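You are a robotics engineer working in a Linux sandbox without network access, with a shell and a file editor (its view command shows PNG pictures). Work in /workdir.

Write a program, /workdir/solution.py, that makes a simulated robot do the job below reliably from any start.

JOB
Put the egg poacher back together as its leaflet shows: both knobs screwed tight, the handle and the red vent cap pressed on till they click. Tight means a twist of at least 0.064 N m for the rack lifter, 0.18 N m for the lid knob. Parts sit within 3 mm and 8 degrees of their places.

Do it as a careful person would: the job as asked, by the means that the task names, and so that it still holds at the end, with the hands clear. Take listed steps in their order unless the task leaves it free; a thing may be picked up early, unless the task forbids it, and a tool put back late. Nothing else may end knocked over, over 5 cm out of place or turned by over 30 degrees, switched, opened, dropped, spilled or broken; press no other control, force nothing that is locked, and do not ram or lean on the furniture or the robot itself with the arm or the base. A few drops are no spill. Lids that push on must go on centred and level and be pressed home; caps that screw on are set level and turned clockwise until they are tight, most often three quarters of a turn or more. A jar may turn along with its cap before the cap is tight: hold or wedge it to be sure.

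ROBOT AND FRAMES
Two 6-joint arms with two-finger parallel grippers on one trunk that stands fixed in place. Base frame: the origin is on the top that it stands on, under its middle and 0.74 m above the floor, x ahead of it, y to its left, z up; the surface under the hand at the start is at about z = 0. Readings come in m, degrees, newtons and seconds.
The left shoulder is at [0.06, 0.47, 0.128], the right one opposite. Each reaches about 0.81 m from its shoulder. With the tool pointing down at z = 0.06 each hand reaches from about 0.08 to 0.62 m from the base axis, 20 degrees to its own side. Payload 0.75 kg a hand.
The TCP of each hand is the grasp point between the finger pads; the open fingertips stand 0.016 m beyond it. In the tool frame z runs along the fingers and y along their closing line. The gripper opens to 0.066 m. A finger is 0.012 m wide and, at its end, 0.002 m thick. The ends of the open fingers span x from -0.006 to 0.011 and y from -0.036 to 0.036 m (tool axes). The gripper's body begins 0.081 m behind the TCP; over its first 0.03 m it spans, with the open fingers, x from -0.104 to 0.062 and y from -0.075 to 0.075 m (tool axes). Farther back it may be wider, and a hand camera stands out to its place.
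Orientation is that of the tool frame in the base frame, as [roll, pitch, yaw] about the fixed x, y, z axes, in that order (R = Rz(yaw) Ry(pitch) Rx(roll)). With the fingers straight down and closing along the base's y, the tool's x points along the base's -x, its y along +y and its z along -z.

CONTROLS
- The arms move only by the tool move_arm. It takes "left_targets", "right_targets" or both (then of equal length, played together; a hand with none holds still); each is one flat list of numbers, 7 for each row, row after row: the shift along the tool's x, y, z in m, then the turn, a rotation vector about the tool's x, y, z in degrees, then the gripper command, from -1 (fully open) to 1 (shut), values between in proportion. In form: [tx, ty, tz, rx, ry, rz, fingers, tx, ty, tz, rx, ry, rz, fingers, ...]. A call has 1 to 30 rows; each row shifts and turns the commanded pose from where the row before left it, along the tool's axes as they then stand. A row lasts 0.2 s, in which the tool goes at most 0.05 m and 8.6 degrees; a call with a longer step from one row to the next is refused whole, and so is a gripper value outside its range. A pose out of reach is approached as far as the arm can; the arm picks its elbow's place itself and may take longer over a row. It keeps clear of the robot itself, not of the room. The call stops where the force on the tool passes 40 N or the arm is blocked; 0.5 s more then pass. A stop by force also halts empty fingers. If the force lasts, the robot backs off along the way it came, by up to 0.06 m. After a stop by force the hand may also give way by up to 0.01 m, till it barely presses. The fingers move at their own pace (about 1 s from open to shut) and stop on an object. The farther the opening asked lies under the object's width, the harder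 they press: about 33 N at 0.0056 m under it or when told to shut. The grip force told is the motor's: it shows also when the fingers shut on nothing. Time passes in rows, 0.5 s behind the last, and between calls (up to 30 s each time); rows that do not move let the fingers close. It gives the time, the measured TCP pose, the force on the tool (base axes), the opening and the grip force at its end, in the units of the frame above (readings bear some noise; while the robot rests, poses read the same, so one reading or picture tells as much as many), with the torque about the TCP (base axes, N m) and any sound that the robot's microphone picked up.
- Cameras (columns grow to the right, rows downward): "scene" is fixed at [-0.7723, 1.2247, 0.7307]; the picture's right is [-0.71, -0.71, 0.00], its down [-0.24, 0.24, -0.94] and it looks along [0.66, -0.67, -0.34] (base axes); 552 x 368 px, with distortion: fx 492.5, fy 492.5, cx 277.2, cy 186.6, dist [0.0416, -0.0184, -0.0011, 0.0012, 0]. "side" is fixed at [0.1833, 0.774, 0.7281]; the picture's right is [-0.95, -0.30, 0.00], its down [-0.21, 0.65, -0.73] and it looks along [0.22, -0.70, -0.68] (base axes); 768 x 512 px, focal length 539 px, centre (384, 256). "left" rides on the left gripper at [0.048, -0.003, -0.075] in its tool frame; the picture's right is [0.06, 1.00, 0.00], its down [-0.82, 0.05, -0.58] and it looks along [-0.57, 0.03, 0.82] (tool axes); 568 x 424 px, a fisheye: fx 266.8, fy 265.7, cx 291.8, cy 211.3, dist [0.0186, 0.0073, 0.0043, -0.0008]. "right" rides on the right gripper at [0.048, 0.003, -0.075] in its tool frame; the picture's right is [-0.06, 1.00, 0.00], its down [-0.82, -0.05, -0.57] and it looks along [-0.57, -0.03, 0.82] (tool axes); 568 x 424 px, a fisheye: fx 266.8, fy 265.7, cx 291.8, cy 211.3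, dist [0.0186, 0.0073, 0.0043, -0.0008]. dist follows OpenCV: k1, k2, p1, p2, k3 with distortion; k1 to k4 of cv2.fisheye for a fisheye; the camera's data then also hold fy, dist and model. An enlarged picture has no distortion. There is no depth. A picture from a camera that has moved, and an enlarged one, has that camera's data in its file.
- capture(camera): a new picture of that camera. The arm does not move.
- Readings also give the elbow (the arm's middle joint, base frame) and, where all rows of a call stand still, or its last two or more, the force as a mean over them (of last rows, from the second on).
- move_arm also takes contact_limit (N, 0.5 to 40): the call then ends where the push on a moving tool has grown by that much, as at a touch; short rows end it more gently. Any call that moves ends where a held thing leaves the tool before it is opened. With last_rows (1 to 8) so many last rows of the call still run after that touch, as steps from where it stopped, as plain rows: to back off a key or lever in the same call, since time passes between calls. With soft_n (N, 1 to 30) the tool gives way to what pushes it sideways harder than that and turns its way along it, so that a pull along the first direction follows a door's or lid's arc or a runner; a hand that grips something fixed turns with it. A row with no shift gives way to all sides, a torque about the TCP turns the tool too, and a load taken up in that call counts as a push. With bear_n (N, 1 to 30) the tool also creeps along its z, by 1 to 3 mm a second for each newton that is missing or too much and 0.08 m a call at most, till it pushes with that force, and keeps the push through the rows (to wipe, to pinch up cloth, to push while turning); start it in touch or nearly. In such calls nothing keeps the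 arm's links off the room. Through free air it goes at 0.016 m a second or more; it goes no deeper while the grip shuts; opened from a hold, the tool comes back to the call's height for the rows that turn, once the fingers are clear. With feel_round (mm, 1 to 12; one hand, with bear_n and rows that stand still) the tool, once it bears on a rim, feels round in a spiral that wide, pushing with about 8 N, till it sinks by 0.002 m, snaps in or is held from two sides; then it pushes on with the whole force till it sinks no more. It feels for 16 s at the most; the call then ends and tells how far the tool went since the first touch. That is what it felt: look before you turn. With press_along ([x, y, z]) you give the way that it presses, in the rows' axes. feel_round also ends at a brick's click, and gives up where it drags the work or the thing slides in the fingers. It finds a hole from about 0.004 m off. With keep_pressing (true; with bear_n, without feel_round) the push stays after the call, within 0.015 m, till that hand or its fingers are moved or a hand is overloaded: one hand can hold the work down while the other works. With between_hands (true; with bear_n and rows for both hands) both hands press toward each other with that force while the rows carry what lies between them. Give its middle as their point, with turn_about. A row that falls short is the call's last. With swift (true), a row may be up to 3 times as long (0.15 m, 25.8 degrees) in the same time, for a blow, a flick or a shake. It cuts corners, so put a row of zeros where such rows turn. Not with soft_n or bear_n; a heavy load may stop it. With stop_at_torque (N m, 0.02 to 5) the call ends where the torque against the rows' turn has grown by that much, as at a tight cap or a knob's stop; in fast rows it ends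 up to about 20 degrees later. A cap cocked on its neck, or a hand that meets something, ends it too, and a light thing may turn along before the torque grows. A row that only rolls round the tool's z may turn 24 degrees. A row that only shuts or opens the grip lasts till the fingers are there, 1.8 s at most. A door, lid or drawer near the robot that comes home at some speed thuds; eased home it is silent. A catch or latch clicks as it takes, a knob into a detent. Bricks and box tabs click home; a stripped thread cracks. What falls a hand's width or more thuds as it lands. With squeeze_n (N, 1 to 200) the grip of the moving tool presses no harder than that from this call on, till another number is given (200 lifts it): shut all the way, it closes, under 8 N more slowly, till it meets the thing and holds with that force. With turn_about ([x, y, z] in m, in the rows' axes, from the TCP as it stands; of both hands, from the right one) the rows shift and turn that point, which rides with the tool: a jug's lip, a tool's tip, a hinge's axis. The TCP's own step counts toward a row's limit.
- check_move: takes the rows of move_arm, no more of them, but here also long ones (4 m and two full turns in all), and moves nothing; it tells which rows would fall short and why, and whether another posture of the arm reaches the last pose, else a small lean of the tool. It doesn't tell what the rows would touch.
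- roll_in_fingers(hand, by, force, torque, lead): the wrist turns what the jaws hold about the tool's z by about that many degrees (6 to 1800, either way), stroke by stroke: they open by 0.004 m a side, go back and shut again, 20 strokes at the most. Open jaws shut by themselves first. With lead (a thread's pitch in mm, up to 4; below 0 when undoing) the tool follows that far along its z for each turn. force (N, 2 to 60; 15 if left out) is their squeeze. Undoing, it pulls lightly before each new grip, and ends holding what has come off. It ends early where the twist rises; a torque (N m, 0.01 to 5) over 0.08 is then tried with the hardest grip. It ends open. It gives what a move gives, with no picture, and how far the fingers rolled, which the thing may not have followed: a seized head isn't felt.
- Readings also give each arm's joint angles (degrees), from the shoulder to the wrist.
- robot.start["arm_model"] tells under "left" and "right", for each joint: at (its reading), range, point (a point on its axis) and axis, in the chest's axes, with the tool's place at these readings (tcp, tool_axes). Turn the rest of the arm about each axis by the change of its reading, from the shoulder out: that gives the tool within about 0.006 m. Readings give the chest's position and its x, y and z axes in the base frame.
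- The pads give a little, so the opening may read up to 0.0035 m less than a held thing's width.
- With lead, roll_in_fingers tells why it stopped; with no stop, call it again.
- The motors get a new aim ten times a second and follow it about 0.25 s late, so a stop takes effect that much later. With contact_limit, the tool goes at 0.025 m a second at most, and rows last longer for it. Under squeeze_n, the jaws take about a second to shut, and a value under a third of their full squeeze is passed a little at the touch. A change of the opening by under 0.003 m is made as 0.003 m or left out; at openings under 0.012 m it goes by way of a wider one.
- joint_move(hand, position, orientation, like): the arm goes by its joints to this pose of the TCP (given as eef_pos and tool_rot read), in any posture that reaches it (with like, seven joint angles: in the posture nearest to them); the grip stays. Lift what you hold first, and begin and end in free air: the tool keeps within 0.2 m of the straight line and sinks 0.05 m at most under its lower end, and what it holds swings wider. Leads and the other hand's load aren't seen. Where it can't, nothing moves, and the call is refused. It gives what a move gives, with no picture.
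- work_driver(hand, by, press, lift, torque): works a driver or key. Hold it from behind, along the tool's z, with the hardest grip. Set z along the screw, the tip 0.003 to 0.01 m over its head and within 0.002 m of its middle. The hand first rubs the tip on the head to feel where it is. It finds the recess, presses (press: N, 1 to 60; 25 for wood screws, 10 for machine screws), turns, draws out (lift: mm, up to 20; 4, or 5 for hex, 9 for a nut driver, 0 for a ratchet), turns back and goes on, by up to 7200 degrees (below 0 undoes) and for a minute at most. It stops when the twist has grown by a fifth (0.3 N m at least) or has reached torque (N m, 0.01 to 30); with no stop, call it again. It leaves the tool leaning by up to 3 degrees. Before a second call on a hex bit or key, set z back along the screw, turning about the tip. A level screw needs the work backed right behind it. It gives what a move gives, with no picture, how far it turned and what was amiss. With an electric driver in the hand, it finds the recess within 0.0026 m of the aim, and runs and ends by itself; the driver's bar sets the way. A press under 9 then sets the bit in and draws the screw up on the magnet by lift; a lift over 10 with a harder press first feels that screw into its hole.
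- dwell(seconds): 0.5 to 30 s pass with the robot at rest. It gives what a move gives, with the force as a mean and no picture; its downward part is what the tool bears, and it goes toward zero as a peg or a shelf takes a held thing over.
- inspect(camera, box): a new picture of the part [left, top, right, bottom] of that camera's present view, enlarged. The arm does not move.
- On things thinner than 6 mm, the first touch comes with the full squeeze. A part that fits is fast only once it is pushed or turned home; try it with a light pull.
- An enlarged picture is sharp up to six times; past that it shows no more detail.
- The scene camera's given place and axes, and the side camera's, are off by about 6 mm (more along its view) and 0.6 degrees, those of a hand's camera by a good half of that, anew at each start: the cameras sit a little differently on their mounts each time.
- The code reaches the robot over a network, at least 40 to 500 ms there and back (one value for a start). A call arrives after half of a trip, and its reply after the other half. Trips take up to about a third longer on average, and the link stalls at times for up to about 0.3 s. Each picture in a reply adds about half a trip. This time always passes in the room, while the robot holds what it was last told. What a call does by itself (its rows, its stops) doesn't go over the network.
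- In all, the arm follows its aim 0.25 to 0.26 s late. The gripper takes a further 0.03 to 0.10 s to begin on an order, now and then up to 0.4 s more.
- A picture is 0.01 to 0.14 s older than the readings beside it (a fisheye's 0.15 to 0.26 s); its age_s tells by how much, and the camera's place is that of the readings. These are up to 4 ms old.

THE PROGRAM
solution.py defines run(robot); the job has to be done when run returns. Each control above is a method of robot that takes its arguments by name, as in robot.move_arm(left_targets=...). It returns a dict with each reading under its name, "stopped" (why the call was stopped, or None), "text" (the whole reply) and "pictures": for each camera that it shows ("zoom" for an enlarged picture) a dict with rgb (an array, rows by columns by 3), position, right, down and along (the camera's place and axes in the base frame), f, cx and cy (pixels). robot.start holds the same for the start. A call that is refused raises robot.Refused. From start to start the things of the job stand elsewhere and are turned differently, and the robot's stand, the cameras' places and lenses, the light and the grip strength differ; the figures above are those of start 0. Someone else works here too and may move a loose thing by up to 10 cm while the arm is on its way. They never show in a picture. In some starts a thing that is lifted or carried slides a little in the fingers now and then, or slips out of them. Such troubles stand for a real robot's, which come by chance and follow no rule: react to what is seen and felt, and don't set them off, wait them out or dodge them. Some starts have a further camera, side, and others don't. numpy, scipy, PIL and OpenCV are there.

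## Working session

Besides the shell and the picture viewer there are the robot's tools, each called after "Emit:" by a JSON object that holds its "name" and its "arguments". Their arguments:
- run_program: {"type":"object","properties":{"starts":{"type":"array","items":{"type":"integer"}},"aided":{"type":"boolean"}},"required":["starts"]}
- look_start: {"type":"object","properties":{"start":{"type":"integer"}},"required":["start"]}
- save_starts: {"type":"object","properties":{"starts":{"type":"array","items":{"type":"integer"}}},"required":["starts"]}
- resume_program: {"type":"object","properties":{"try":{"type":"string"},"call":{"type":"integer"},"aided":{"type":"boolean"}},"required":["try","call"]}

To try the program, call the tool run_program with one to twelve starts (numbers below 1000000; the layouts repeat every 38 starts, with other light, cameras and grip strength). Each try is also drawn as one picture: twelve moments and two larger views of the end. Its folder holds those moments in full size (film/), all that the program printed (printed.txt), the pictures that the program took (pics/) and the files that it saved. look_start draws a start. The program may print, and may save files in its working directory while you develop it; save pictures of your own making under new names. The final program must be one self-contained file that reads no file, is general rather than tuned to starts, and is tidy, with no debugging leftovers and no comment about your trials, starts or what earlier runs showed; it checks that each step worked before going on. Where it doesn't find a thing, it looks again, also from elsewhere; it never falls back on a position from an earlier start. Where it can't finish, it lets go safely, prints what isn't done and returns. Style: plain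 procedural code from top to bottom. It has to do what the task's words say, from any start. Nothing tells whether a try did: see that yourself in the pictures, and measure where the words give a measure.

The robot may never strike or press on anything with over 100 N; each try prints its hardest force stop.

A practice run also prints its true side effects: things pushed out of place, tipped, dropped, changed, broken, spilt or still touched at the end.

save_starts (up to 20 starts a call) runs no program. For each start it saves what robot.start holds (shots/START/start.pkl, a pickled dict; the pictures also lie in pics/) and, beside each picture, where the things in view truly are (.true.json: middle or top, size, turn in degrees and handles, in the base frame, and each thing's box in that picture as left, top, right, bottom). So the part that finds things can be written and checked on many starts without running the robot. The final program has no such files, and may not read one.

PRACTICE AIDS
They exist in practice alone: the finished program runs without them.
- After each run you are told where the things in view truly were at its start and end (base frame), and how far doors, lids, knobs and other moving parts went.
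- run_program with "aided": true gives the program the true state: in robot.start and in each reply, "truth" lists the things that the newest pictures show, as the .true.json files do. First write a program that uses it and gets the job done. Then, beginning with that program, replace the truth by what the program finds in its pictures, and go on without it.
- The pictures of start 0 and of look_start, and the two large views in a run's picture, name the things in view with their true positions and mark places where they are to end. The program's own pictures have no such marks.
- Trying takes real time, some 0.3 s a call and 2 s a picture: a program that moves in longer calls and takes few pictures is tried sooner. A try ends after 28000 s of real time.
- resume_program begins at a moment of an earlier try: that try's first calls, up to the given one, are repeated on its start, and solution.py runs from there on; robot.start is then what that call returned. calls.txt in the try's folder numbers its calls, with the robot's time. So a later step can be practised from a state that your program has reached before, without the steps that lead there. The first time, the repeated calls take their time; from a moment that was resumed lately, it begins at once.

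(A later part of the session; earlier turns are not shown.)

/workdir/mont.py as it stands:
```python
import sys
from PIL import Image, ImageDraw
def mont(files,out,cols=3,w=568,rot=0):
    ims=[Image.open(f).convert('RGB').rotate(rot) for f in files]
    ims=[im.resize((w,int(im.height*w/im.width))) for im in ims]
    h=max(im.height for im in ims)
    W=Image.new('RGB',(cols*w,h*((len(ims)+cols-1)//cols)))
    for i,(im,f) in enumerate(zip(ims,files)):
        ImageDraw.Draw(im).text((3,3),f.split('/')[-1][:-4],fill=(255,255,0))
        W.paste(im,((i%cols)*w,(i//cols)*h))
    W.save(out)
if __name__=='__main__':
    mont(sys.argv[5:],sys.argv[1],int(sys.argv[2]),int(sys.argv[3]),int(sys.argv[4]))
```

```bash
cd /workdir && cat src/50_plan.py src/60_handle.py
```

```text
# ---------------------------------------------------------------- planning a grasp

def grasps(pinches, beyond, width, yaws, leans, cost=0, drop=0, fits=True):
    """Grasps at pinch poses of a part, the fingertips that far beyond them (mm and degrees).

    The part is let go drop above its seat; a grasp that is not fit for seating only moves it.
    """
    on_tool = MM * np.array([3.5, 0, 16 - beyond])
    return [SimpleNamespace(pose=pinch @ tool_at((0, 0, 0), yaw * DEG, lean * DEG) @ shift(-on_tool), on_tool=on_tool,
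                            width=width * MM, cost=cost + (lean < 0), drop=drop * MM, fits=fits)
            for pinch in pinches for yaw in yaws for lean in leans]


LEANS = (0, 10, -10, 20, -20, 30)
ANY_LEAN = range(-170, 181, 10)
CUP_RIM = [spin(side * angle * DEG) @ shift(0.0312, 0, 0.026) @ turn(0, 13 * DEG, 0)
           for angle in range(75, 151, 15) for side in (1, -1)]
GRASPS = {
    "rack": grasps([shift(0, 0, 0.015)], 5, 6, ANY_YAW / DEG, LEANS),
    "lid": grasps([shift(0, 0, 0.032)], 6, 6, ANY_YAW / DEG, LEANS),
    "cup": grasps([shift(0.032, 0, 0.038)], 5, 3, (90, -90), LEANS) + grasps(CUP_RIM, 3.5, 6, (90, -90), LEANS, 5, 4)
    + grasps([shift(0, 0, 0.007)], 6, 49, ANY_YAW / DEG, range(120, 241, 10), 5, fits=False),
    "handle": grasps([shift(-0.057, 0, 0.01)], 6, 24, (180, 0), (0,))
    + grasps([shift(x, 0, 0.01) for x in (-0.03, 0, 0.03)], 6, 24, (180, 0), LEANS, fits=False),
    "lifter": grasps([shift(0, 0, 0.017)], 6, 21, (0,), ANY_LEAN),
    "knob": grasps([shift(0, 0, 0.021)], 6, 37, (0,), ANY_LEAN),
    "guard": grasps([shift(0, 0, 0.0045)], 3.7, 44, (0,), LEANS),
    "cap": grasps([shift(0, 0, 0.008)], 5, 15, (0,), ANY_LEAN),
}


# From roomy to tight: how far the hand keeps from other things, how much wider than the part it opens,
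# how far the fingers' slanted backs may nudge a thing aside, and the cost.
CLEARANCES = ((6 * MM, 0.014, 0, 0), (2 * MM, 0.014, 0, 5), (0, 0.008, 0, 15), (0, 0.006, 5 * MM, 40))


@cache
def hand_points(width, graze=0.0):
    """Points on the underside of the gripper with its fingers this wide open, their backs thinner by graze."""
    points = []
    for back in (0, 6, 12, 20, 30, 45, 60, 80):
        for x in np.linspace(-1.2 - 0.4 * back, 9 + 0.2 * back, 4):
            for y in np.linspace(0, 2 + max(0.47 * back - graze / MM, 0), 3) + width / MM / 2:
                points += [(x, y, 16 - back), (x, -y, 16 - back)]
    points += [(x, y, -81) for x in np.linspace(-104, 62, 12) for y in np.linspace(-75, 75, 11)]
    points += [(x, y, -68) for x in (40, 60, 78) for y in (-25, 0, 25)]
    return MM * np.array(points)


def is_clear(points, heights):
    return bool((points[:, 2] > height_at(heights, points) - 1.5 * MM).all())


def maps_round(thing):
    return [height_map([thing], margin) for margin, *_ in CLEARANCES]


def clearance(at, grasp, maps):
    """What the room round the hand at this pose costs, and how wide the fingers may open there."""
    for heights, (_, slack, graze, cost) in zip(maps, CLEARANCES):
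        gap = min(grasp.width + slack, FULL_OPENING)
        if is_clear(apply(at, hand_points(gap, graze)), heights):
            return cost, gap
    return np.inf, None


def strain(hand, pose):
    """What it costs the arm to stand at this pose; infinite where it can't."""
    span = norm(wrist_from_shoulder(hand, pose))
    if span > 0.601 or is_at_wall(hand, pose) or not -0.52 < pose[1, 3] < 0.62:
        return np.inf
    q = joints_for(hand, pose) - state.arm[hand].offsets
    if q[1] < -45 * DEG or abs(q[5]) > 165 * DEG or not 12 * DEG < q[4] < 122 * DEG:
        return np.inf
    return (max(0, span - 0.565) / 0.015) ** 2 + (q[5] / (110 * DEG)) ** 2 + (max(0, 0.25 - span) / 0.03) ** 2


def off_mast(pose):
    """The pose moved out from the robot's mast till the gripper can turn freely."""
    body = apply(pose, [0, 0, -0.1]) * LEVEL
    return shift(body * max(0.165 / norm(body) - 1, 0)) @ pose


def stand(hand, grasp, poses, maps):
    """The least cost of holding a part at one of these poses, and that pose."""
    best = (np.inf, None)
    for pose in poses:
        at = pose @ grasp.pose
        tilt = tilt_of(at @ DOWN)
        if tilt > 45 * DEG:
            continue
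        cost = (tilt / (20 * DEG)) ** 2 + max(strain(hand, at), strain(hand, off_mast(shift(0, 0, 0.04) @ at)))
        if maps and cost < best[0]:
            cost += clearance(at, grasp, maps)[0]
        if cost < best[0]:
            best = (cost, pose)
    return best


def twins(kind, pose):
    """The poses in which a part looks the same."""
    return [pose @ spin(yaw) for yaw in (ANY_YAW if kind in ROUND else ANY_YAW[::6] if kind == "rack" else [0])]


def all_ways(kind):
    return [SimpleNamespace(cost=grasp.cost, hand=hand, grasp=grasp) for grasp in GRASPS[kind] for hand in HANDS]


def ways_to_pick(thing):
    """Each hand and grasp that can take a part as it lies, the least costly first."""
    maps = maps_round(thing)
    poses = twins(thing.kind, thing.pose) if thing.kind in ROUND else [thing.pose]
    ways = []
    for way in all_ways(thing.kind):
        cost, way.start = stand(way.hand, way.grasp, poses, maps)
        if way.start is not None:
            way.cost, way.gap = way.cost + cost, clearance(way.start @ way.grasp.pose, way.grasp, maps)[1]
            ways.append(way)
    return sorted(ways, key=lambda way: way.cost)


def best_way(ways, goals, maps=()):
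    """Of these ways to hold a part, the best one to take it to one of the goals, or None."""
    best = None
    for way in ways:
        if best and way.cost >= best.cost:
            break
        cost, goal = stand(way.hand, way.grasp, goals, maps)
        if goal is not None and (not best or way.cost + 2 * cost < best.cost):
            best = SimpleNamespace(**{**vars(way), "cost": way.cost + 2 * cost, "goal": goal})
    return best


def ways_to_seat(kind, goals):
    """The best few hands and grasps that can hold such a part at one of the goals."""
    ways = [best_way([way], goals) for way in all_ways(kind) if way.grasp.fits]
    return sorted(filter(None, ways), key=lambda way: way.cost)[:8]


def free_spots(thing, shared, avoid):
    """Level places with room for a part, near and roomy ones first; shared ones suit both arms."""
    heights = height_map([thing], extra=state.reserved)
    radius = RADIUS[thing.kind]
    room = distance_from(heights > BOARD_TOP + 1 * MM)
    level = distance_from(cv2.morphologyEx((heights > 1 * MM).astype(np.uint8), cv2.MORPH_GRADIENT, disc(1)))
    spots = np.array([(x, y, 0) for x in np.arange(0.11, 0.5, 0.015) for y in np.arange(-0.42, 0.42, 0.015)])
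    spots[:, 2] = height_at(heights, spots)
    spots = spots[(height_at(room, spots) > radius + 6 * MM) & (height_at(level, spots) > min(radius + 8 * MM, 0.07))]
    if avoid:
        spots = spots[norm(spots - middle_of(avoid)) > RADIUS[avoid.kind] + radius + 0.06]
    reach = np.array([norm((spots - shoulder)[:, :2]) for shoulder in SHOULDER.values()])
    cost = (norm(spots - place_of(thing.pose)) / 0.1
            + (np.maximum(radius + 0.045 - height_at(room, spots), 0) / 0.015) ** 2
            + np.maximum((reach.max(0) if shared else reach.min(0)) - 0.52, 0) / 0.015
            + np.maximum(0.25 - reach.min(0), 0) / 0.02 + np.maximum(0.17 - norm(spots), 0) / 0.02)
    return spots[np.argsort(cost)]


def lying(kind, tilt, yaw=0.0):
    """A part's pose on level ground, turned about its axis and tilted."""
    pose = turn(0, tilt, 0) @ spin(yaw)
    return shift(0, 0, -apply(pose, POINTS[kind])[:, 2].min()) @ pose


def way_aside(thing, ways, onward=(), avoid=None):
    """A way to set a part down on a free spot, as near to upright as it can be turned, or None.

    Standing upright there, it has to suit one of the onward ways; lying, it has to suit being stood up.
    """
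    kind, maps, now = thing.kind, maps_round(thing)[:2], tilt_of(thing.pose)
    spots = free_spots(thing, bool(onward), avoid)
    righting = [way for way in all_ways(kind) if kind in ROUND and tilt_of(way.grasp.pose @ DOWN) < 55 * DEG]
    tilts = [tilt for tilt in DEG * np.array([15, 75, 90, 105, 125]) if tilt < now - 30 * DEG]
    for tilt in [0, *tilts] + [now] * bool(righting and now > 45 * DEG):
        then = onward if tilt == 0 else righting if tilt > 45 * DEG else ()
        settled = np.array(twins(kind, lying(kind, min(tilt, 80 * DEG)))[::12])
        for pose in [lying(kind, tilt, yaw) for yaw in (ANY_YAW[::2] if tilt else [0])]:
            usable = [way for way in ways if tilt_of(pose @ way.grasp.pose @ DOWN) < 45 * DEG
                      and (tilt == 0 or abs((pose @ way.grasp.pose)[2, 1]) < 0.3)]
            for spot in spots[:120:3] if usable else []:
                places = [shift(spot) @ spin(yaw) for yaw in ANY_YAW]
                goals = [place @ pose for place in places if not then or best_way(then, place @ settled, maps)]
                if way := best_way(usable[:20], goals, maps):
                    return way
    return None


# ---------------------------------------------------------------- getting about

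def take_turn(hand):
    """Gives this arm the room by parking the other."""
    other = state.working
    if other not in (None, hand):
        travel(other, survey_pose(other, *SURVEY[-1]))
    state.working = hand


def travel(hand, goal):
    """Goes to a pose up, across and down, high enough for the fingers and their load."""
    take_turn(hand)
    now = tool(hand)
    reach, depth = 0.055, TIP
    if state.load:
        held = apply(state.in_hand, POINTS[state.load.kind])
        hanging = np.vstack([apply(pose, held) - place_of(pose) for pose in (now, goal)])
        reach, depth = max(reach, norm(hanging[:, :2]).max() + 0.02), max(depth, -hanging[:, 2].min())
    ends = [polar(hand, shift(0, 0, max(0.13 - pose[2, 3], 0)) @ pose) for pose in (now, goal)]
    path = [place_of(pose) for pose in path_between(hand, *ends, 30)]
    heights = height_map()
    heights[heights > 0.14] = 0
    under = max(height_at(heights, path + out * heading(way)).max()
                for way in ANY_YAW for out in np.linspace(0, reach, 6))
    level = max(under, BOARD_TOP) + depth + 0.035
    start, end = (off_wall(hand, shift(0, 0, max(level - pose[2, 3], 0)) @ pose) for pose in (now, goal))
    for stop in (start, off_mast(start), off_mast(end), end):
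        by, rotate = correction(hand, stop)
        if norm(by) > 8 * MM or norm(rotate) > 5 * DEG:
            move(hand, stop, within=0.015, tries=2)
    if norm(place_of(end) - place_of(goal)) > 5 * MM:
        move(hand, goal, within=8 * MM)


def rise(hand, by):
    move(hand, shift(0, 0, by) @ tool(hand), within=0.012, pace=0.012, tries=2)


# ---------------------------------------------------------------- looking for a part

def vantages(hand, thing, distance, count):
    """Tool poses from which the camera sees a part at a slant, from different sides."""
    middle = middle_of(thing)
    heights, tight, points = height_map([thing, *fitted_to(thing)]), height_map(margin=0.01), hand_points(FULL_OPENING)
    body = apply(thing.pose, POINTS[thing.kind][::5]) + [0, 0, 2 * MM]
    options = []
    for yaw in ANY_YAW:
        for back, up, cost in ((1, 1, 0), (0.7, 1.1, 1.5), (1.3, 1.1, 1.5), (1.1, 1.4, 2), (1.8, 1.3, 5)):
            eye = middle + distance * (np.array([0, 0, up]) - back * heading(yaw))
            pose = tool_at(eye + 0.048 * heading(yaw) - [0, 0, 0.075], yaw)
            cost += strain(hand, pose)
            if cost < np.inf and is_clear(apply(pose, points) - [0, 0, 0.015], tight):
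                options.append([cost + 8 * (1 - in_sight(heights, eye, body).mean()), yaw, pose])
    chosen = []
    while options and len(chosen) < count:
        _, yaw, pose = min(options, key=first)
        chosen.append(pose)
        for option in options:
            option[0] += 10 * max(np.cos(option[1] - yaw), 0) ** 2
    return chosen


def nearest_hand(place):
    return min(HANDS, key=lambda hand: norm(place - SHOULDER[hand]) - 0.04 * (hand == state.working))


def seek(thing, everywhere):
    """Wide pictures from round a part's last place, or of the whole table; the poses that they suggest."""
    views, near = [], nearest_hand(middle_of(thing))
    for hand in HANDS if everywhere else [near]:
        take_turn(hand)
        set_fingers(hand, FULL_OPENING)
        for pose in [survey_pose(hand, *stop) for stop in SURVEY] if everywhere else vantages(hand, thing, 0.22, 3):
            travel(hand, pose)
            views.append(look(hand))
    found = [(score - (not everywhere) * 4 * max(norm(place_of(pose) - place_of(thing.pose)) - 0.12, 0), pose)
             for score, pose in ranked_candidates(thing.kind, views, thing)]
    return [pose for score, pose in sorted(found, key=first, reverse=True) if score > 0.6]


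def guesses_for(thing, hand):
    """Where a part may be: at its last place, where its base has taken it, near by, anywhere."""
    yield thing.pose
    if thing.base and the("lid").base is None:
        examine(thing.base, hand)
        yield thing.pose
    for everywhere in (False, True):
        yield from seek(thing, everywhere)[:2]


def examine(thing, hand=None):
    """Finds out from two sides how a part lies, seeking it if it is not where it was; returns the views."""
    for guess in guesses_for(thing, hand):
        last, views = thing.pose, []
        set_pose(thing, guess)
        looker = hand or nearest_hand(middle_of(thing))
        take_turn(looker)
        set_fingers(looker, FULL_OPENING)
        for pose in vantages(looker, thing, 0.17 + 0.3 * RADIUS[thing.kind], 2):
            travel(looker, pose)
            views.append(look_at(looker, middle_of(thing), RADIUS[thing.kind] + 0.03))
        if work_out_pose(thing, views):
            return views
        set_pose(thing, last)
    raise Trouble(f"the {thing.kind} was not found")


# ---------------------------------------------------------------- picking up and putting down

def refit_held(hand):
    """Looks at the part in the fingers and notes how it lies there."""
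    thing, held, pinch = state.load, state.in_hand, state.grasp.on_tool
    view = look_at(hand, apply(tool(hand), pinch), min(2.2 * RADIUS[thing.kind], 0.12))
    camera = inverse(state.arm[hand].mount)
    down = -tool(hand)[2, :3]
    turns = DEG * np.array([4 if thing.kind == "cup" else 1, 2.5, 2])
    pitches = [np.array([0, 0, 0, 0, pitch * DEG, 0, 0]) for pitch in (5, -5, 10, -10, 15, -15, 20, -20)]
    slides = [np.array([0, 0, 0, 0, 0, 0, slide * MM]) for slide in (3, 6, 9, 12, 15)]

    def moved(x):
        return shift(x[6] * down) @ displaced(held, x, pinch)

    def sights(x):
        return [(view, shape, camera @ moved(x)) for shape, _ in layers_of(thing)]

    windows = windows_from(7 * MM, 0.5 * MM)
    x, share = fit_firmly(sights, [1.5 * MM, 0.7 * MM, 1 * MM, *turns, 0.1 * MM], windows, pitches)
    # A part that slides in the fingers goes downward, which the camera can mistake for a shift.
    spread = [0.4 * MM, 0.5 * MM, 0.3 * MM, *turns / 2, 10 * MM]
    slid, slid_share = max((fit(sights, spread, windows[2:], start) for start in slides), key=lambda found: found[1])
    if slid[6] > 2 * MM and slid_share > (0.92 * share if norm(x[:3]) > 1.2 * MM else share + 0.06):
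        x, share = slid, slid_share
    if share > fit(sights, [1e-6] * 7, [0.5 * MM])[1] + 0.04:
        state.in_hand = moved(x)
    thing.pose = tool(hand) @ state.in_hand
    if share < 0.3:
        raise Trouble(f"the {thing.kind} does not lie in the fingers as it should")


def pick(thing, way):
    """Takes a part from where it lies and lifts it a little."""
    hand, grasp, thing.pose = way.hand, way.grasp, way.start
    take_turn(hand)
    set_fingers(hand, min(grasp.width + 0.03, FULL_OPENING))
    closing = (thing.pose @ grasp.pose)[:3, 1]
    up = (UP - closing[2] * closing) / np.sqrt(1 - closing[2] ** 2)
    travel(hand, shift(0.045 * up) @ thing.pose @ grasp.pose)
    if refit(thing, [look_at(hand, middle_of(thing), RADIUS[thing.kind] + 0.02)], side=4 * MM, yaw=2 * DEG) < 0.42:
        raise Trouble(f"the {thing.kind} is no longer where it was")
    set_fingers(hand, way.gap)
    goal = thing.pose @ grasp.pose
    centre_on(hand, goal, within=1.5 * MM, up=up)
    if not sink_to(hand, goal, short=0.8 * MM, up=up):
        relax(hand, keep=7)
    centre_on(hand, goal, within=1 * MM, tries=2, up=up)
    if norm(correction(hand, goal)[0]) > 6 * MM or height_over(hand, goal) > 4 * MM:
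        raise Trouble(f"the fingers did not get round the {thing.kind}")
    held = inverse(tool(hand)) @ thing.pose
    set_fingers(hand, 0)
    if not max(grasp.width - 6 * MM, 1 * MM) < opening(hand) < grasp.width + 3 * MM:
        raise Trouble(f"the fingers did not close on the {thing.kind}")
    centred = shift(0, -apply(held @ grasp.pose, grasp.on_tool)[1], 0) @ held
    state.load, state.grasp, state.in_hand, state.taken_from = thing, grasp, centred, goal
    rise(hand, 0.03)
    refit_held(hand)


def let_go(hand, slack):
    """Opens the fingers by that much and draws them off upward."""
    relax(hand)
    thing, state.load = state.load, None
    thing.pose = tool(hand) @ state.in_hand
    set_fingers(hand, state.grasp.width + slack)
    rise(hand, 0.04)
    set_fingers(hand, FULL_OPENING)


def put_down(hand, pose):
    """Sets the part in the fingers down at this pose."""
    travel(hand, shift(0, 0, 0.025) @ pose @ inverse(state.in_hand))
    refit_held(hand)
    sink_to(hand, pose @ inverse(state.in_hand))
    let_go(hand, 0.014)


def set_aside(thing, onward=(), avoid=None):
    """Moves a part to a free spot, well away from the part to avoid; tells whether there was a way to."""
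    way = way_aside(thing, ways_to_pick(thing), onward, avoid)
    if way:
        pick(thing, way)
        put_down(way.hand, way.goal)
    return bool(way)


def make_way(thing, onward=()):
    """Moves a part to a free spot, or else a neighbour that keeps the fingers from it."""
    if set_aside(thing, onward):
        return
    for other in sorted(loose(), key=lambda other: distance_between(thing, other)):
        if other is not thing and distance_between(thing, other) < 0.06:
            examine(other)
            if set_aside(other, avoid=thing):
                return
    raise Trouble(f"the {thing.kind} can't be taken as it lies")


def free_the_hand():
    """After trouble: sets down what the working hand holds and draws it back."""
    hand = state.working
    if state.load:
        try:
            relax(hand)
            rise(hand, 0.03)
            thing = state.load
            thing.pose = tool(hand) @ state.in_hand
            grasp = SimpleNamespace(pose=inverse(state.in_hand), width=state.grasp.width)
            way = way_aside(thing, [SimpleNamespace(cost=0, hand=hand, grasp=grasp)])
            goal = way.goal @ grasp.pose if way else state.taken_from
            travel(hand, shift(0, 0, 0.03) @ goal)
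            sink_to(hand, goal)
            let_go(hand, 0.014)
            return
        except Trouble:
            state.load = None
    relax(hand)
    set_fingers(hand, opening(hand) + 0.014)
    nudge(hand, np.array([0, 0, 0.05]), rows=4)
```

```bash
cd /workdir && cat src/45_find.py devlog.py
```

```text
# ---------------------------------------------------------------- finding the parts

STEP = 0.003
GRID = np.stack(np.meshgrid(np.arange(-0.03, 0.6, STEP), np.arange(-0.52, 0.58, STEP), [0.0]), -1)[:, :, 0]
# Where a part is sought: the height of a level cut through it, and its radius there (mm).
CUTS = {"pan": (58, 96.5), "lid": (10, 99), "rack": (8, 93), "cup": (25, 34), "cap": (8, 7.5),
        "handle": (10, 12), "guard": (6, 22), "knob": (20, 18.5), "lifter": (15, 10)}


def greenness(rgb):
    return rgb[..., 1] / np.sqrt(rgb[..., 0] * rgb[..., 2])


def colour_match(view, kind):
    """How much each pixel has the colour of this kind of part, from 0 to 1."""
    rgb = cv2.GaussianBlur(view.rgb.astype(np.float32), (0, 0), 0.8) + 3
    red, green, blue = np.moveaxis(rgb, -1, 0)
    teal = np.clip(((green + blue) / (2 * red) - 1.2) / 0.2, 0, 1)
    if kind == "cup":
        return teal
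    if kind == "cap":
        return np.clip((red / green - 1.7) / 0.4, 0, 1)
    light = rgb.max(2)
    size = round(0.27 * view.focal[0])
    ground = cv2.morphologyEx(light, cv2.MORPH_CLOSE, np.ones((size, size), np.uint8))
    grey = np.clip((1.08 - greenness(rgb) / state.arm[view.hand].cast) / 0.04, 0, 1)
    return np.clip((np.log(ground / light) - 0.5) / 0.35, 0, 1) * (1 - teal) * grey


def edge_ways(image):
    """Each pixel's edge as a complex number: its strength, up to 1, and twice its direction."""
    slope = cv2.Sobel(image, cv2.CV_32F, 1, 0) + 1j * cv2.Sobel(image, cv2.CV_32F, 0, 1)
    square = (slope ** 2).sum(2)
    return square / (abs(square) + 6)


def seen_from_above(views, kind, heights, level):
    """What the views show, on average, on a cut at these heights over the table, and where they do."""
    points = GRID.copy()
    points[..., 2] = level
    total, count = 0, np.zeros(GRID.shape[:2], np.float32)
    for view in views:
        eye = place_of(view.camera)
        pixels = to_pixels(view, apply(inverse(view.camera), points))
        shown = is_free(view, pixels) & (norm(points - eye) < 2.2 * (eye[2] - level))
        shown[shown] = in_sight(heights, eye, points[shown])
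        if kind in STEEL:
            shown = cv2.erode(shown.astype(np.uint8), disc(1)) > 0
            total = total + shown * edge_ways(sample(view.image, pixels))
        else:
            total = total + shown * sample(colour_match(view, kind), pixels)
        count += shown
    return total / np.maximum(count, 1), (count > 0).astype(np.float32)


def mean_under(kernel, values, known):
    total = cv2.filter2D(values.astype(np.float32), -1, kernel.astype(np.float32))
    weight = cv2.filter2D(known, -1, abs(kernel).astype(np.float32))
    return total / np.maximum(weight, 0.6 * abs(kernel).sum())


def candidates(kind, views, without=None, count=3):
    """The likeliest upright poses of such a part, each with a score up to 1."""
    cut, radius = MM * np.array(CUTS[kind])
    heights = height_map([without], margin=4 * MM)
    support = np.full(GRID.shape[:2], BOARD_TOP) if kind in STEEL else height_at(heights, GRID)
    if without and without.base:
        support[:], heights[:] = without.pose[2, 3], 0
    values, known = seen_from_above(views, kind, heights, support + cut)
    for thing in state.things:
        if thing is not without and thing.kind not in STEEL and kind not in STEEL and not is_covered(thing):
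            corners = (apply(thing.pose, POINTS[thing.kind]) - GRID[0, 0])[:, :2] / STEP
            border = cv2.convexHull(np.round(corners).astype(np.int32))
            cv2.fillConvexPoly(known, border, 0)
            cv2.polylines(known, [border], True, 0, 3)
    spot = STEP * (np.arange(-36, 37) + 1j * np.arange(-36, 37)[:, None])
    yaws, scores = np.arange(0, 180, 5) * DEG if kind == "handle" else [0], []
    for yaw in yaws:
        if kind in STEEL:
            ring = np.exp(-((abs(spot) - radius) / (2.5 * MM)) ** 2)
            way = np.exp(2j * np.angle(spot))
            scores.append(0.64 * (mean_under(ring * way.real, values.real, known)
                                  + mean_under(ring * way.imag, values.imag, known)))
        else:
            local = spot * np.exp(-1j * yaw)
            half = 0.063 * (kind == "handle")
            beyond = abs(local - np.clip(local.real, -half, half)) - radius
            scores.append(mean_under(1.0 * (beyond < 0), values * known, known)
                          - mean_under(1.0 * (abs(beyond - 6 * MM) < 3 * MM), values * known, known))
    score, found = np.max(scores, 0) * (height_at(height_map(state.things, 0.02), GRID) < 0.02), []
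    for thing in state.things:
        if thing is not without and thing.kind in STEEL and kind in STEEL and not thing.base:
            score[norm((GRID - place_of(thing.pose)) * LEVEL) < 0.05] = 0
    for _ in range(count):
        at = np.unravel_index(score.argmax(), score.shape)
        yaw = yaws[np.argmax([each[at] for each in scores])]
        found.append((score[at], shift(GRID[at] + [0, 0, support[at]]) @ spin(yaw)))
        score[norm(GRID - GRID[at]) < min(2 * radius, 0.04)] = 0
    return found


def edge_hits(sights, window):
    """For each edge point in these sights, how well the pictures bear it out, from 0 to 1."""
    found = [find_edges(*sight, window) for sight in sights]
    return np.concatenate([[]] + [edges.weight * np.exp(-(edges.miss / edges.reach) ** 2) for edges in found if edges])


def share_of(hits):
    return hits.sum() / max(len(hits), 25)


def fit_pose(views, kind, pose, spread, windows, keys=()):
    """Refines a part's pose in pictures that may each be a little off; returns it with its sights.

    spread is how well its x and y, z, tilt and yaw are known; keys are further shapes with their seats on it.
    """
    side, height, tilt, yaw = spread
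    about = apply(pose, MIDDLE[kind])

    def sights(x):
        moved = displaced(pose, x, about)
        seen = [shift(*off) @ inverse(view.camera) @ moved for view, off in zip(views, x[6:].reshape(-1, 2))]
        return [(view, shape, at @ seat)
                for shape, seat in [(SHAPES[kind], np.eye(4)), *keys] for view, at in zip(views, seen)]

    x, _ = fit(sights, [side, side, height, tilt, tilt, yaw] + [0.5 * MM] * 2 * len(views), windows)
    return displaced(pose, x, about), sights(x)


def find_yaw(thing, views):
    """The share of the edges off a part's axis that are found at its likeliest turn, and its pose at that turn."""
    keys = [(shape, inverse(thing.pose) @ owner.pose) for shape, owner in layers_of(thing)[1:]]
    views = screened(views, thing, *fitted_to(thing))

    def roughly(pose):
        return share_of(edge_hits([(view, shape, inverse(view.camera) @ pose @ seat)
                                   for view in views for shape, seat in keys], 2.5 * MM))

    def refined(pose):
        spread = (0.5 * MM, 0.5 * MM, 0.5 * DEG, 3 * DEG)
        moved, sights = fit_pose(views, thing.kind, pose, spread, windows_from(4 * MM), keys)
        return share_of(edge_hits(sights[len(views):], 0.8 * MM)), pose @ spin(yaw_of(inverse(pose) @ moved))

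    poses = sorted((thing.pose @ spin(yaw * DEG) for yaw in KEY_YAWS[thing.kind]), key=roughly)
    return max(map(refined, poses[-6:]), key=first)


def ranked_candidates(kind, views, without=None):
    """The likeliest poses of such a part in wide pictures, best first, each with a score up to 2."""
    ranked = []
    for score, pose in candidates(kind, views, without):
        shown = screened(views, make_thing(kind, pose), without)
        pose, sights = fit_pose(shown, kind, pose, (4 * MM, 1 * MM, 0.3 * DEG, 6 * DEG), windows_from(7 * MM, 2 * MM))
        ranked.append((score + share_of(edge_hits(sights, 2 * MM)), pose))
    return sorted(ranked, key=first, reverse=True)


def find_all(views):
    """Finds all parts in the survey's pictures, the large and plain ones first."""
    for kinds in (["pan"], ["rack", "lid"], *[["cup"]] * 4, ["cap"], ["handle"], ["guard", "knob", "lifter"]):
        kinds = list(kinds)
        while kinds:
            _, pose, kind = max(((*ranked_candidates(kind, views)[0], kind) for kind in kinds), key=first)
            kinds.remove(kind)
            state.things.append(make_thing(kind, pose))
            if kind in ("pan", "cup"):
                state.things[-1].pose = find_yaw(state.things[-1], views)[1]


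# The tilts (degrees) at which a part may lie, besides upright and upside down.
TILTS = {"cup": (22, 42, 62, 100, 140, 165), "lifter": (45, 80, 110), "knob": (30, 65, 100), "cap": (60, 90, 120),
         "guard": (20, 45), "handle": (), "rack": (12,), "lid": (12,), "pan": ()}


def has_its_colour(views, kind, pose):
    """Whether the pictures show a part's colour where it would be at this pose."""
    if kind in STEEL:
        return True
    inside = [colour_match(view, kind)[(paint(view, SHAPES[kind].solids, inverse(view.camera) @ pose) > 0) & view.free]
              for view in views]
    return share_of(np.concatenate([[]] + inside)) > 0.22


def middle_by_colour(thing, views):
    """The point near a part's place where all pictures show most of its colour, other parts left out."""
    points = middle_of(thing) + MM * np.mgrid[-36:37:3, -36:37:3, -36:37:3].reshape(3, 25, -1).T
    others = [apply(other.pose, solid) for other in state.things
              if other is not thing and other.kind not in STEEL for solid in BULK[other.kind]]
    score = np.zeros(points.shape[:2])
    for view in views:
        seen = apply(inverse(view.camera), points)
        match = colour_match(view, thing.kind) * view.free * (paint(view, others, inverse(view.camera)) == 0)
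        blur = 0.45 * RADIUS[thing.kind] * view.focal[0] / norm(seen).mean()
        match = cv2.GaussianBlur(match, (0, 0), blur, borderType=cv2.BORDER_CONSTANT)
        score += np.log(sample(match, to_pixels(view, seen)) + 0.02)
    return points.reshape(-1, 3)[score.argmax()]


def ways_to_lie(thing, views):
    """The poses from which a part is sought that does not stand plainly where it was."""
    kind, poses = thing.kind, []
    if kind in ("rack", "lid", "handle", "guard"):
        asides = [np.zeros(3)] + [0.012 * heading(yaw) for yaw in ANY_YAW[::4]]
        poses += [fallen(thing, shift(aside) @ thing.pose) for aside in asides]
    if kind in ("rack", "lid"):
        poses.append(shift(place_of(resting(thing, FITS[kind].seat))) @ spin(yaw_of(thing.pose)))
    turns = [np.zeros(3)] + [tilt * DEG * heading(way) for tilt in TILTS[kind] for way in ANY_YAW[::3]]
    middle = middle_of(thing) if kind in (*STEEL, "handle") else middle_by_colour(thing, views)
    centred = spin(yaw_of(thing.pose)) @ shift(-MIDDLE[kind])
    return poses + [shift(middle) @ turn(rotation) @ centred for rotation in turns]


def is_taken(thing, pose):
    """Whether another part is known to be at this place."""
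    middle = apply(pose, MIDDLE[thing.kind])
    return any(norm(middle_of(other) - middle) < 0.6 * min(RADIUS[other.kind], RADIUS[thing.kind])
               for other in state.things if other is not thing and other.kind not in STEEL and thing.kind not in STEEL)


def likeliest_pose(thing, views):
    """The pose that explains close pictures of a part best, and the share of its edges that they bear out."""
    kind, middle = thing.kind, MIDDLE[thing.kind]
    shown = screened(views, thing)

    def trial(pose, tilt=(3 if kind in STEEL else 10) * DEG):
        pose, sights = fit_pose(shown, kind, pose, (5 * MM, 4 * MM, tilt, 5 * DEG), windows_from(9 * MM))
        hits = edge_hits(sights, 0.8 * MM) * (not is_taken(thing, pose))
        edges = sum(len(outline(shape, seen)[0]) for _, shape, seen in sights)
        return (hits - 0.5).sum(), hits.sum() / max(len(hits), 0.3 * edges, 1), pose

    def both_ways_up(pose):
        flips = (0, np.pi) if kind in ("lifter", "knob", "cap", "cup") else (0,)
        about = shift(0, 0, 0.0263) if kind == "cup" else shift(middle)
        return [trial(pose @ about @ turn(0, flip, 0) @ inverse(about)) for flip in flips]

    trials = both_ways_up(thing.pose)
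    if among(thing, loose()) and max(trials, key=first)[1] < 0.8:
        trials += map(trial, ways_to_lie(thing, views))
        for count in (3, 2):
            for _, _, pose in sorted(trials, key=first)[-count:]:
                trials += both_ways_up(pose)
    _, share, pose = max(trials, key=first)
    if tilt_of(pose) < 35 * DEG:
        _, upright_share, upright = trial(shift(apply(pose, middle)) @ spin(yaw_of(pose)) @ shift(-middle), 0.1 * DEG)
        if upright_share > 0.85 * share:
            return upright, upright_share
    return pose, share


def work_out_pose(thing, views):
    """Finds in close pictures how a part lies; tells whether they show it."""
    kind = thing.kind
    pose, share = likeliest_pose(thing, views)
    if share < (0.55 if among(thing, loose()) else 0.4) or not has_its_colour(screened(views, thing), kind, pose):
        return False
    if kind in ROUND and tilt_of(pose) > 2 * DEG:
        pose = shift(place_of(pose)) @ spin(bearing(pose[:3, 2])) @ turn(0, tilt_of(pose), 0)
    set_pose(thing, pose)
    if kind in KEYS:
        share, pose = find_yaw(thing, views)
        if share > 0.5 or kind != "pan":
            set_pose(thing, pose)
    return True



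# ---- development only
import pickle, time, sys, os, traceback
np.set_printoptions(suppress=True,linewidth=220,precision=1)
_log=open('log.txt','w')
def log(*a):
    print(f"[{state.reply['time']:.0f}]",*a,file=_log); _log.flush()
def P(pose): return f"{place_of(pose)/MM} tilt{tilt_onto(pose[:3,2]*np.sign(pose[2,2]))[:2]/DEG} yaw{yaw_of(pose if pose[2,2]>0 else pose@DOWN)/DEG:.1f}{'' if pose[2,2]>0 else 'v'}"
def H(hand):
    r=state.reply; return f"{P(tool(hand))} F{r[hand+'_wrist_force']} T{r[hand+'_torque']} w{r[hand+'_width']} {r.get('stopped') or ''}"
def slim(v):
    d=dict(vars(v)); [d.pop(k,0) for k in ('image','free','heights')]; d['rgb']=cv2.imencode('.png',v.rgb)[1]; return d
_n=[0]
def overlay(view,items):
    im=view.rgb.copy()
    for c in cv2.findContours(view.free.astype(np.uint8),cv2.RETR_LIST,cv2.CHAIN_APPROX_NONE)[0]: cv2.polylines(im,[c],True,(0,120,255),1)
    for shape,T in items:
        uv=to_pixels(view,apply(T,outline(shape,T)[0]))
        for u,v in uv[is_free(view,uv)]: cv2.circle(im,(int(u*16),int(v*16)),10,(255,0,255),-1,cv2.LINE_AA,4)
    return im
def snap(name,view,thing=None):
    items=[(s,inverse(view.camera)@o.pose) for s,o in layers_of(thing)] if thing else []
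    _n[0]+=1; cv2.imwrite(f'{_n[0]:03d}_{name}.jpg',overlay(view,items)[...,::-1]); return _n[0]
def frozen(): return pickle.loads(pickle.dumps({k:v for k,v in vars(state).items() if k not in('robot','reply','arm')}))
def keep(name,thing,views,before,**more):
    pickle.dump(dict(state=before,index=next((i for i,t in enumerate(state.things) if t is thing),None),views=[slim(v) for v in views],arm={h:(a.offsets,a.mount,a.read_mount,a.cast) for h,a in state.arm.items()},truth=_last.get('truth'),**more),open(f'{_n[0]:03d}_{name}.pkl','wb'))
_last={}
def wrap_fn(name):
    def deco(f):
        g=globals()[name]; globals()[name]=lambda *a,**k: f(g,*a,**k)
    return deco
def vs_truth(thing):
    m=apply(thing.pose,[0,0,POINTS[thing.kind][:,2].max()/2]); T=[t for t in _last.get('truth') or [] if t['name'].split()[-1]==thing.kind]
    if not T: return ''
    t=min(T,key=lambda t:norm(np.array(t['centre'])-m)); return f"true{((np.array(t['centre'])-m)/MM).round().astype(int)} t{t['tilt']}"
@wrap_fn('refit')
def _(g,thing,views,**k):
    old=thing.pose; b=frozen(); s=g(thing,views,**k); n=snap('fit_'+thing.kind,views[0],thing); keep('fit_'+thing.kind,thing,views,b,k=k)
    log(f'#{n} refit',thing.kind,f'{s:.2f}',(place_of(thing.pose)-place_of(old))/MM,'->',P(thing.pose)); return s
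@wrap_fn('work_out_pose')
def _(g,thing,views):
    old=thing.pose; b=frozen(); t=time.time(); _last['yaw']=None; s=g(thing,views)
    for v in views: n=snap('exam_'+thing.kind,v,thing)
    keep('exam_'+thing.kind,thing,views,b)
    log(f'#{n} exam',thing.kind,s,f"{_last['dbg']:.2f}"+_last.pop('sh',''),'key',_last['yaw'],(place_of(thing.pose)-place_of(old))/MM,'->',P(thing.pose),vs_truth(thing)); return s
@wrap_fn('likeliest_pose')
def _(g,*a): r=g(*a); _last['dbg']=r[1]; return r
@wrap_fn('has_its_colour')
def _(g,views,kind,pose): r=g(views,kind,pose); _last['sh']=('' if r else ' COLOUR'); return r
@wrap_fn('find_yaw')
def _(g,*a): s=g(*a); _last['yaw']=round(float(s[0]),2); return s
@wrap_fn('find_all')
def _(g,views):
    keep('survey',None,views,frozen()); g(views)
    for t in state.things: log('found',t.kind,P(t.pose))
@wrap_fn('calibrate_joints')
def _(g,*a):
    r=g(*a); log('calibration',round(r[0],2),{h:(r[1][h][0]/DEG).round(1).tolist() for h in HANDS},P(r[2]),'cast',[round(float(a.cast),2) for a in state.arm.values()]); return r
@wrap_fn('ranked_candidates')
def _(g,kind,views,without=None):
    r=g(kind,views,without)
    if without:
        for v in views[:3]: n=snap('seek_'+kind,v)
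        keep('seek_'+kind,without,views,frozen()); log(f'#{n} SEEK',kind,[(round(float(s),2),(place_of(p)/MM).round().tolist()) for s,p in r])
    return r
@wrap_fn('look_at')
def _(g,*a): _last['v']=g(*a); return _last['v']
@wrap_fn('fit_firmly')
def _(g,*a): r=g(*a); _last['share']=r[1]; return r
@wrap_fn('refit_held')
def _(g,hand):
    old=state.in_hand; thing=state.load; p=apply(inverse(old),state.grasp.on_tool); b=frozen()
    try: g(hand)
    finally:
        n=snap('held_'+thing.kind,_last['v'],thing); keep('held_'+thing.kind,thing,[_last['v']],b)
        log(f'#{n} held',thing.kind,f"{_last['share']:.2f}",(apply(state.in_hand,p)-apply(old,p))/MM,rotation_vector(state.in_hand@inverse(old))/DEG,'w',opening(hand),vs_truth(thing))
@wrap_fn('pick')
def _(g,thing,way):
    log('PICK',thing.kind,way.hand,f'cost {way.cost:.1f} w{way.grasp.width}',P(way.start@way.grasp.pose),'=>',P(way.goal@way.grasp.pose)); g(thing,way)
@wrap_fn('sink_to')
def _(g,hand,goal,**k):
    _last['F']=[]; _last['goal']=goal; r=g(hand,goal,**k); log('  sink',r,correction(hand,goal)[0]/MM,' '.join(_last.pop('F'))); return r
@wrap_fn('nudge')
def _(g,hand,*a,**k):
    r=g(hand,*a,**k)
    if 'F' in _last: _last['F'].append(f"{-correction(hand,_last['goal'])[0][2]/MM:.0f}:{state.reply[hand+'_wrist_force'][2]:.0f}")
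    return r
@wrap_fn('stroke')
def _(g,thing,*a):
    z=tool('right')[:3,3]/MM; r=g(thing,*a); log('  stroke',r,'from',z,round(wrist_roll('right')/DEG),H('right')); return r
@wrap_fn('free_the_hand')
def _(g):
    log('TROUBLE',sys.exc_info()[1],H(state.working))
    try: snap('trouble',look(state.working))
    except Trouble as t: log('   and',t)
    g()
@wrap_fn('drag_pan')
def _(g,goal): log('DRAG',(place_of(goal)-place_of(the('pan').pose))/MM); g(goal)
@wrap_fn('make_way')
def _(g,thing,*a): log('MAKE WAY',thing.kind,len(a)); g(thing,*a)
class Counted:
    def __init__(s,r,n=0): s.r=r; s.n=n; s.start=r.start; s.Refused=r.Refused
    def __getattr__(s,k):
        def f(**a):
            out=getattr(s.r,k)(**a); s.n+=1
            if k in('capture','inspect'): _last['truth']=out.get('truth')
            else:
                extra=[l for l in out.get('text','').split('\n') if l and not l.startswith(('left_','right_','chest','time','stops so far','right joints','left joints'))]
                if extra: print('   call',s.n,{x:y for x,y in a.items() if 'targets' not in x and x!='press_along'},'|',' / '.join(extra).replace('; the commanded pose is now the measured one',''),file=_log)
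            return out
        return f
def checkpoint(name):
    state.reply=state.robot.move_arm(right_targets=[0,0,0,0,0,0,state.arm['right'].grip])
    d={k:v for k,v in vars(state).items() if k not in('robot','reply')}; d['n']=state.robot.n
    pickle.dump(d,open(f'cp_{name}.pkl','wb')); log('CHECKPOINT',name,'call',state.robot.n)
def restore(robot,f):
    d=pickle.load(open('/workdir/runs/'+f,'rb')); state.robot=Counted(robot,d.pop('n')); vars(state).update(d); state.reply=robot.start
_run=run
_begin=begin
RESUME=LAST=None
def run(robot):
    global begin
    steps=list(STEPS)
    def wrapped(k,f):
        def step():
            t=time.time(); log('=== STEP',k,steps[k][0]); f(); checkpoint(k+1); log(f'    real {time.time()-t:.0f}s')
        return step
    STEPS[:]=[(n,wrapped(k,f)) for k,(n,f) in enumerate(steps)]
    if LAST: STEPS[:]=STEPS[:LAST]
    if RESUME:
        STEPS[:]=STEPS[RESUME[1]:RESUME[2]]; begin=lambda r: restore(r,f'{RESUME[0]}/cp_{RESUME[1]}.pkl'); 
    else: begin=lambda r: _begin(Counted(r))
    try: _run(robot)
    except Exception: print(traceback.format_exc(),file=_log); _log.flush(); raise

def restore_kept(robot,cp,f,grips={}):
    restore(robot,cp); vars(state).update(pickle.load(open('/workdir/runs/'+f,'rb'))['state'])
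    for h,g in grips.items(): state.arm[h].grip=g
@wrap_fn('sits_on')
def _(g,thing,seat,turned):
    r=g(thing,seat,turned); m=inverse(resting(thing,seat))@thing.pose
    if abs(yaw_of(m))<40*DEG or thing.kind in ROUND and seat[0,0]>.999: log('   sits_on',thing.kind,r,P(m))
    return r
@wrap_fn('turned_cups')
def _(g): r=g(); log('TURNED',len(r)); return r
```

```bash
cd /workdir && awk '{t=substr($1,2)+0} t>=395 && t<=460' runs/060_start66/log.txt | cut -c1-230; ls runs/060_start66/ | grep -E '^0(3[3-9]|4[0-3])'
```

```text
[403] #33 refit rack 0.12 [0. 0. 0.] -> [366.6 -18.2  42.3] tilt[ 0.1 -0. ] yaw-0.9
[403] #34 refit cup 0.18 [0. 0. 0.] -> [401.3 -54.1  24.8] tilt[0. 0.] yaw-45.9
[418] #36 exam cup True 0.93 key 0.82 [-2.7 11.9 -0.8] -> [398.6 -42.1  24.1] tilt[-0.  0.] yaw-42.0 true[ 2 -2  1] t0
[430] #38 exam rack True 0.46 key 0.31 [ 4.1  1.7 -1.4] -> [370.7 -16.5  41. ] tilt[4.7 4.5] yaw-11.5 true[-7  9  0] t0
[430]    sits_on cup False [-13.2   9.2   0.6] tilt[-0.  0.] yaw14.5
[430] MAKE WAY cup 1
[430] TROUBLE the cup can't be taken as it lies [222.   21.2 174.2] tilt[0.1 0. ] yaw-15.4v F[-6.2, -17.3, -5.3] T[-0.04, -0.07, 0.03] w0.0661 
[447] #41 exam pan True 0.96 key 0.74 [-9.6  6.8  1.1] -> [362.5  -9.6  13.3] tilt[-0. -0.] yaw-88.5 true[  3 -16  -1] t0
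[458] #43 exam cup True 0.66 key 0.34 [ -3.3 -22.3  42.7] -> [395.3 -64.5  66.8] tilt[31.4 -4.7] yaw-116.7v true[ 4  9 -2] t0
[458] MAKE WAY cup 1
[458] TROUBLE the cup can't be taken as it lies [ 467.4 -157.3  153.2] tilt[ 0.3 -0. ] yaw120.0v F[-14.6, -10.2, -5.9] T[0.27, -0.22, -0.01] w0.0661 
033_fit_rack.jpg
033_fit_rack.pkl
034_fit_cup.jpg
034_fit_cup.pkl
035_exam_cup.jpg
036_exam_cup.jpg
036_exam_cup.pkl
037_exam_rack.jpg
038_exam_rack.jpg
038_exam_rack.pkl
039_trouble.jpg
040_exam_pan.jpg
041_exam_pan.jpg
041_exam_pan.pkl
042_exam_cup.jpg
043_exam_cup.jpg
043_exam_cup.pkl
```

```bash
cd /workdir && awk '{t=substr($1,2)+0} t>=290 && t<=404' runs/060_start66/log.txt | cut -c1-230; cd runs/060_start66 && python3 ../../mont.py ../../tmp/a.png 3 520 0 032* 033_fit_rack.jpg 034_fit_cup.jpg 036_exam_cup.jpg 037_exam_rack.jpg 038_exam_rack.jpg 2>&1 | tail -1; ls | grep -E '^0(2[5-9]|3[0-3])'
```

```text
[297]   sink True [ 0.2 -0.4 -0.8] 9:-0 9:1 7:-0 5:2 4:2 4:3 1:-2 1:4
[319] #25 exam rack True 0.87 key 0.79 [-0.1  1.   0.9] -> [367.2 -18.8  41. ] tilt[ 0.  -0.1] yaw-0.9 true[ 2 -1 -1] t0
[320] CHECKPOINT 3 call 219
[320]     real 95s
[320] === STEP 3 the cups
[336] #27 exam cup True 0.90 key 0.77 [0.1 0.5 1. ] -> [118.   76.   -1.4] tilt[-0.  -0.1] yaw-172.1 true[ 3 -1  2] t0
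[336] PICK cup left cost 7.9 w0.006 [144.4  54.4  37.2] tilt[-0.3 16.2] yaw-126.0v => [403.8 -20.7  62.2] tilt[-13. -10.] yaw0.2v
[342] #28 refit cup 0.83 [-0.7  0.4 -0.3] -> [117.4  76.4  -1.7] tilt[-0.  -0.2] yaw-172.4
[354]   sink True [ 0.6 -0.8  1.5] 36:3 26:4 14:5 6:5 3:4 1:5 -1:4
[358] #29 held cup 0.79 [ 0.8  1.8 -0.4] [-4.  -1.   1.3] w 0.0078 true[ 3 -2  3] t4
[368] #30 held cup 0.77 [-0.2  0.  -0. ] [-1.2  0.1  0.7] w 0.0078 true[ 3 -2  0] t1
[369] #31 refit rack 0.79 [-0.6  0.7  1.3] -> [366.6 -18.2  42.3] tilt[ 0.1 -0. ] yaw-0.9
[375]   sink True [ 0.7  1.1 -1. ] 10:4 2:4 1:5
[376] #32 held cup 0.77 [ 0.1  0.  -0.2] [-0.7 -0.1  0.2] w 0.0078 true[ 3 -1 -1] t1
[392]   sink False [-0.5  0.9 -1.7] 16:3 10:3 7:3 4:5 4:5 3:10 3:6 3:8 2:7 2:13 2:13 2:11 2:13 2:17
[403] #33 refit rack 0.12 [0. 0. 0.] -> [366.6 -18.2  42.3] tilt[ 0.1 -0. ] yaw-0.9
[403] #34 refit cup 0.18 [0. 0. 0.] -> [401.3 -54.1  24.8] tilt[0. 0.] yaw-45.9
PIL.UnidentifiedImageError: cannot identify image file '032_held_cup.pkl'
025_exam_rack.jpg
025_exam_rack.pkl
026_exam_cup.jpg
027_exam_cup.jpg
027_exam_cup.pkl
028_fit_cup.jpg
028_fit_cup.pkl
029_held_cup.jpg
029_held_cup.pkl
030_held_cup.jpg
030_held_cup.pkl
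031_fit_rack.jpg
031_fit_rack.pkl
032_held_cup.jpg
032_held_cup.pkl
033_fit_rack.jpg
033_fit_rack.pkl
```

```bash
cd /workdir/runs/060_start66 && python3 ../../mont.py ../../tmp/a.png 3 600 0 031*.jpg 032*.jpg 033_fit_rack.jpg 036_exam_cup.jpg 037_exam_rack.jpg 038_exam_rack.jpg 2>&1 | tail -1
```

```text
(no output)
```

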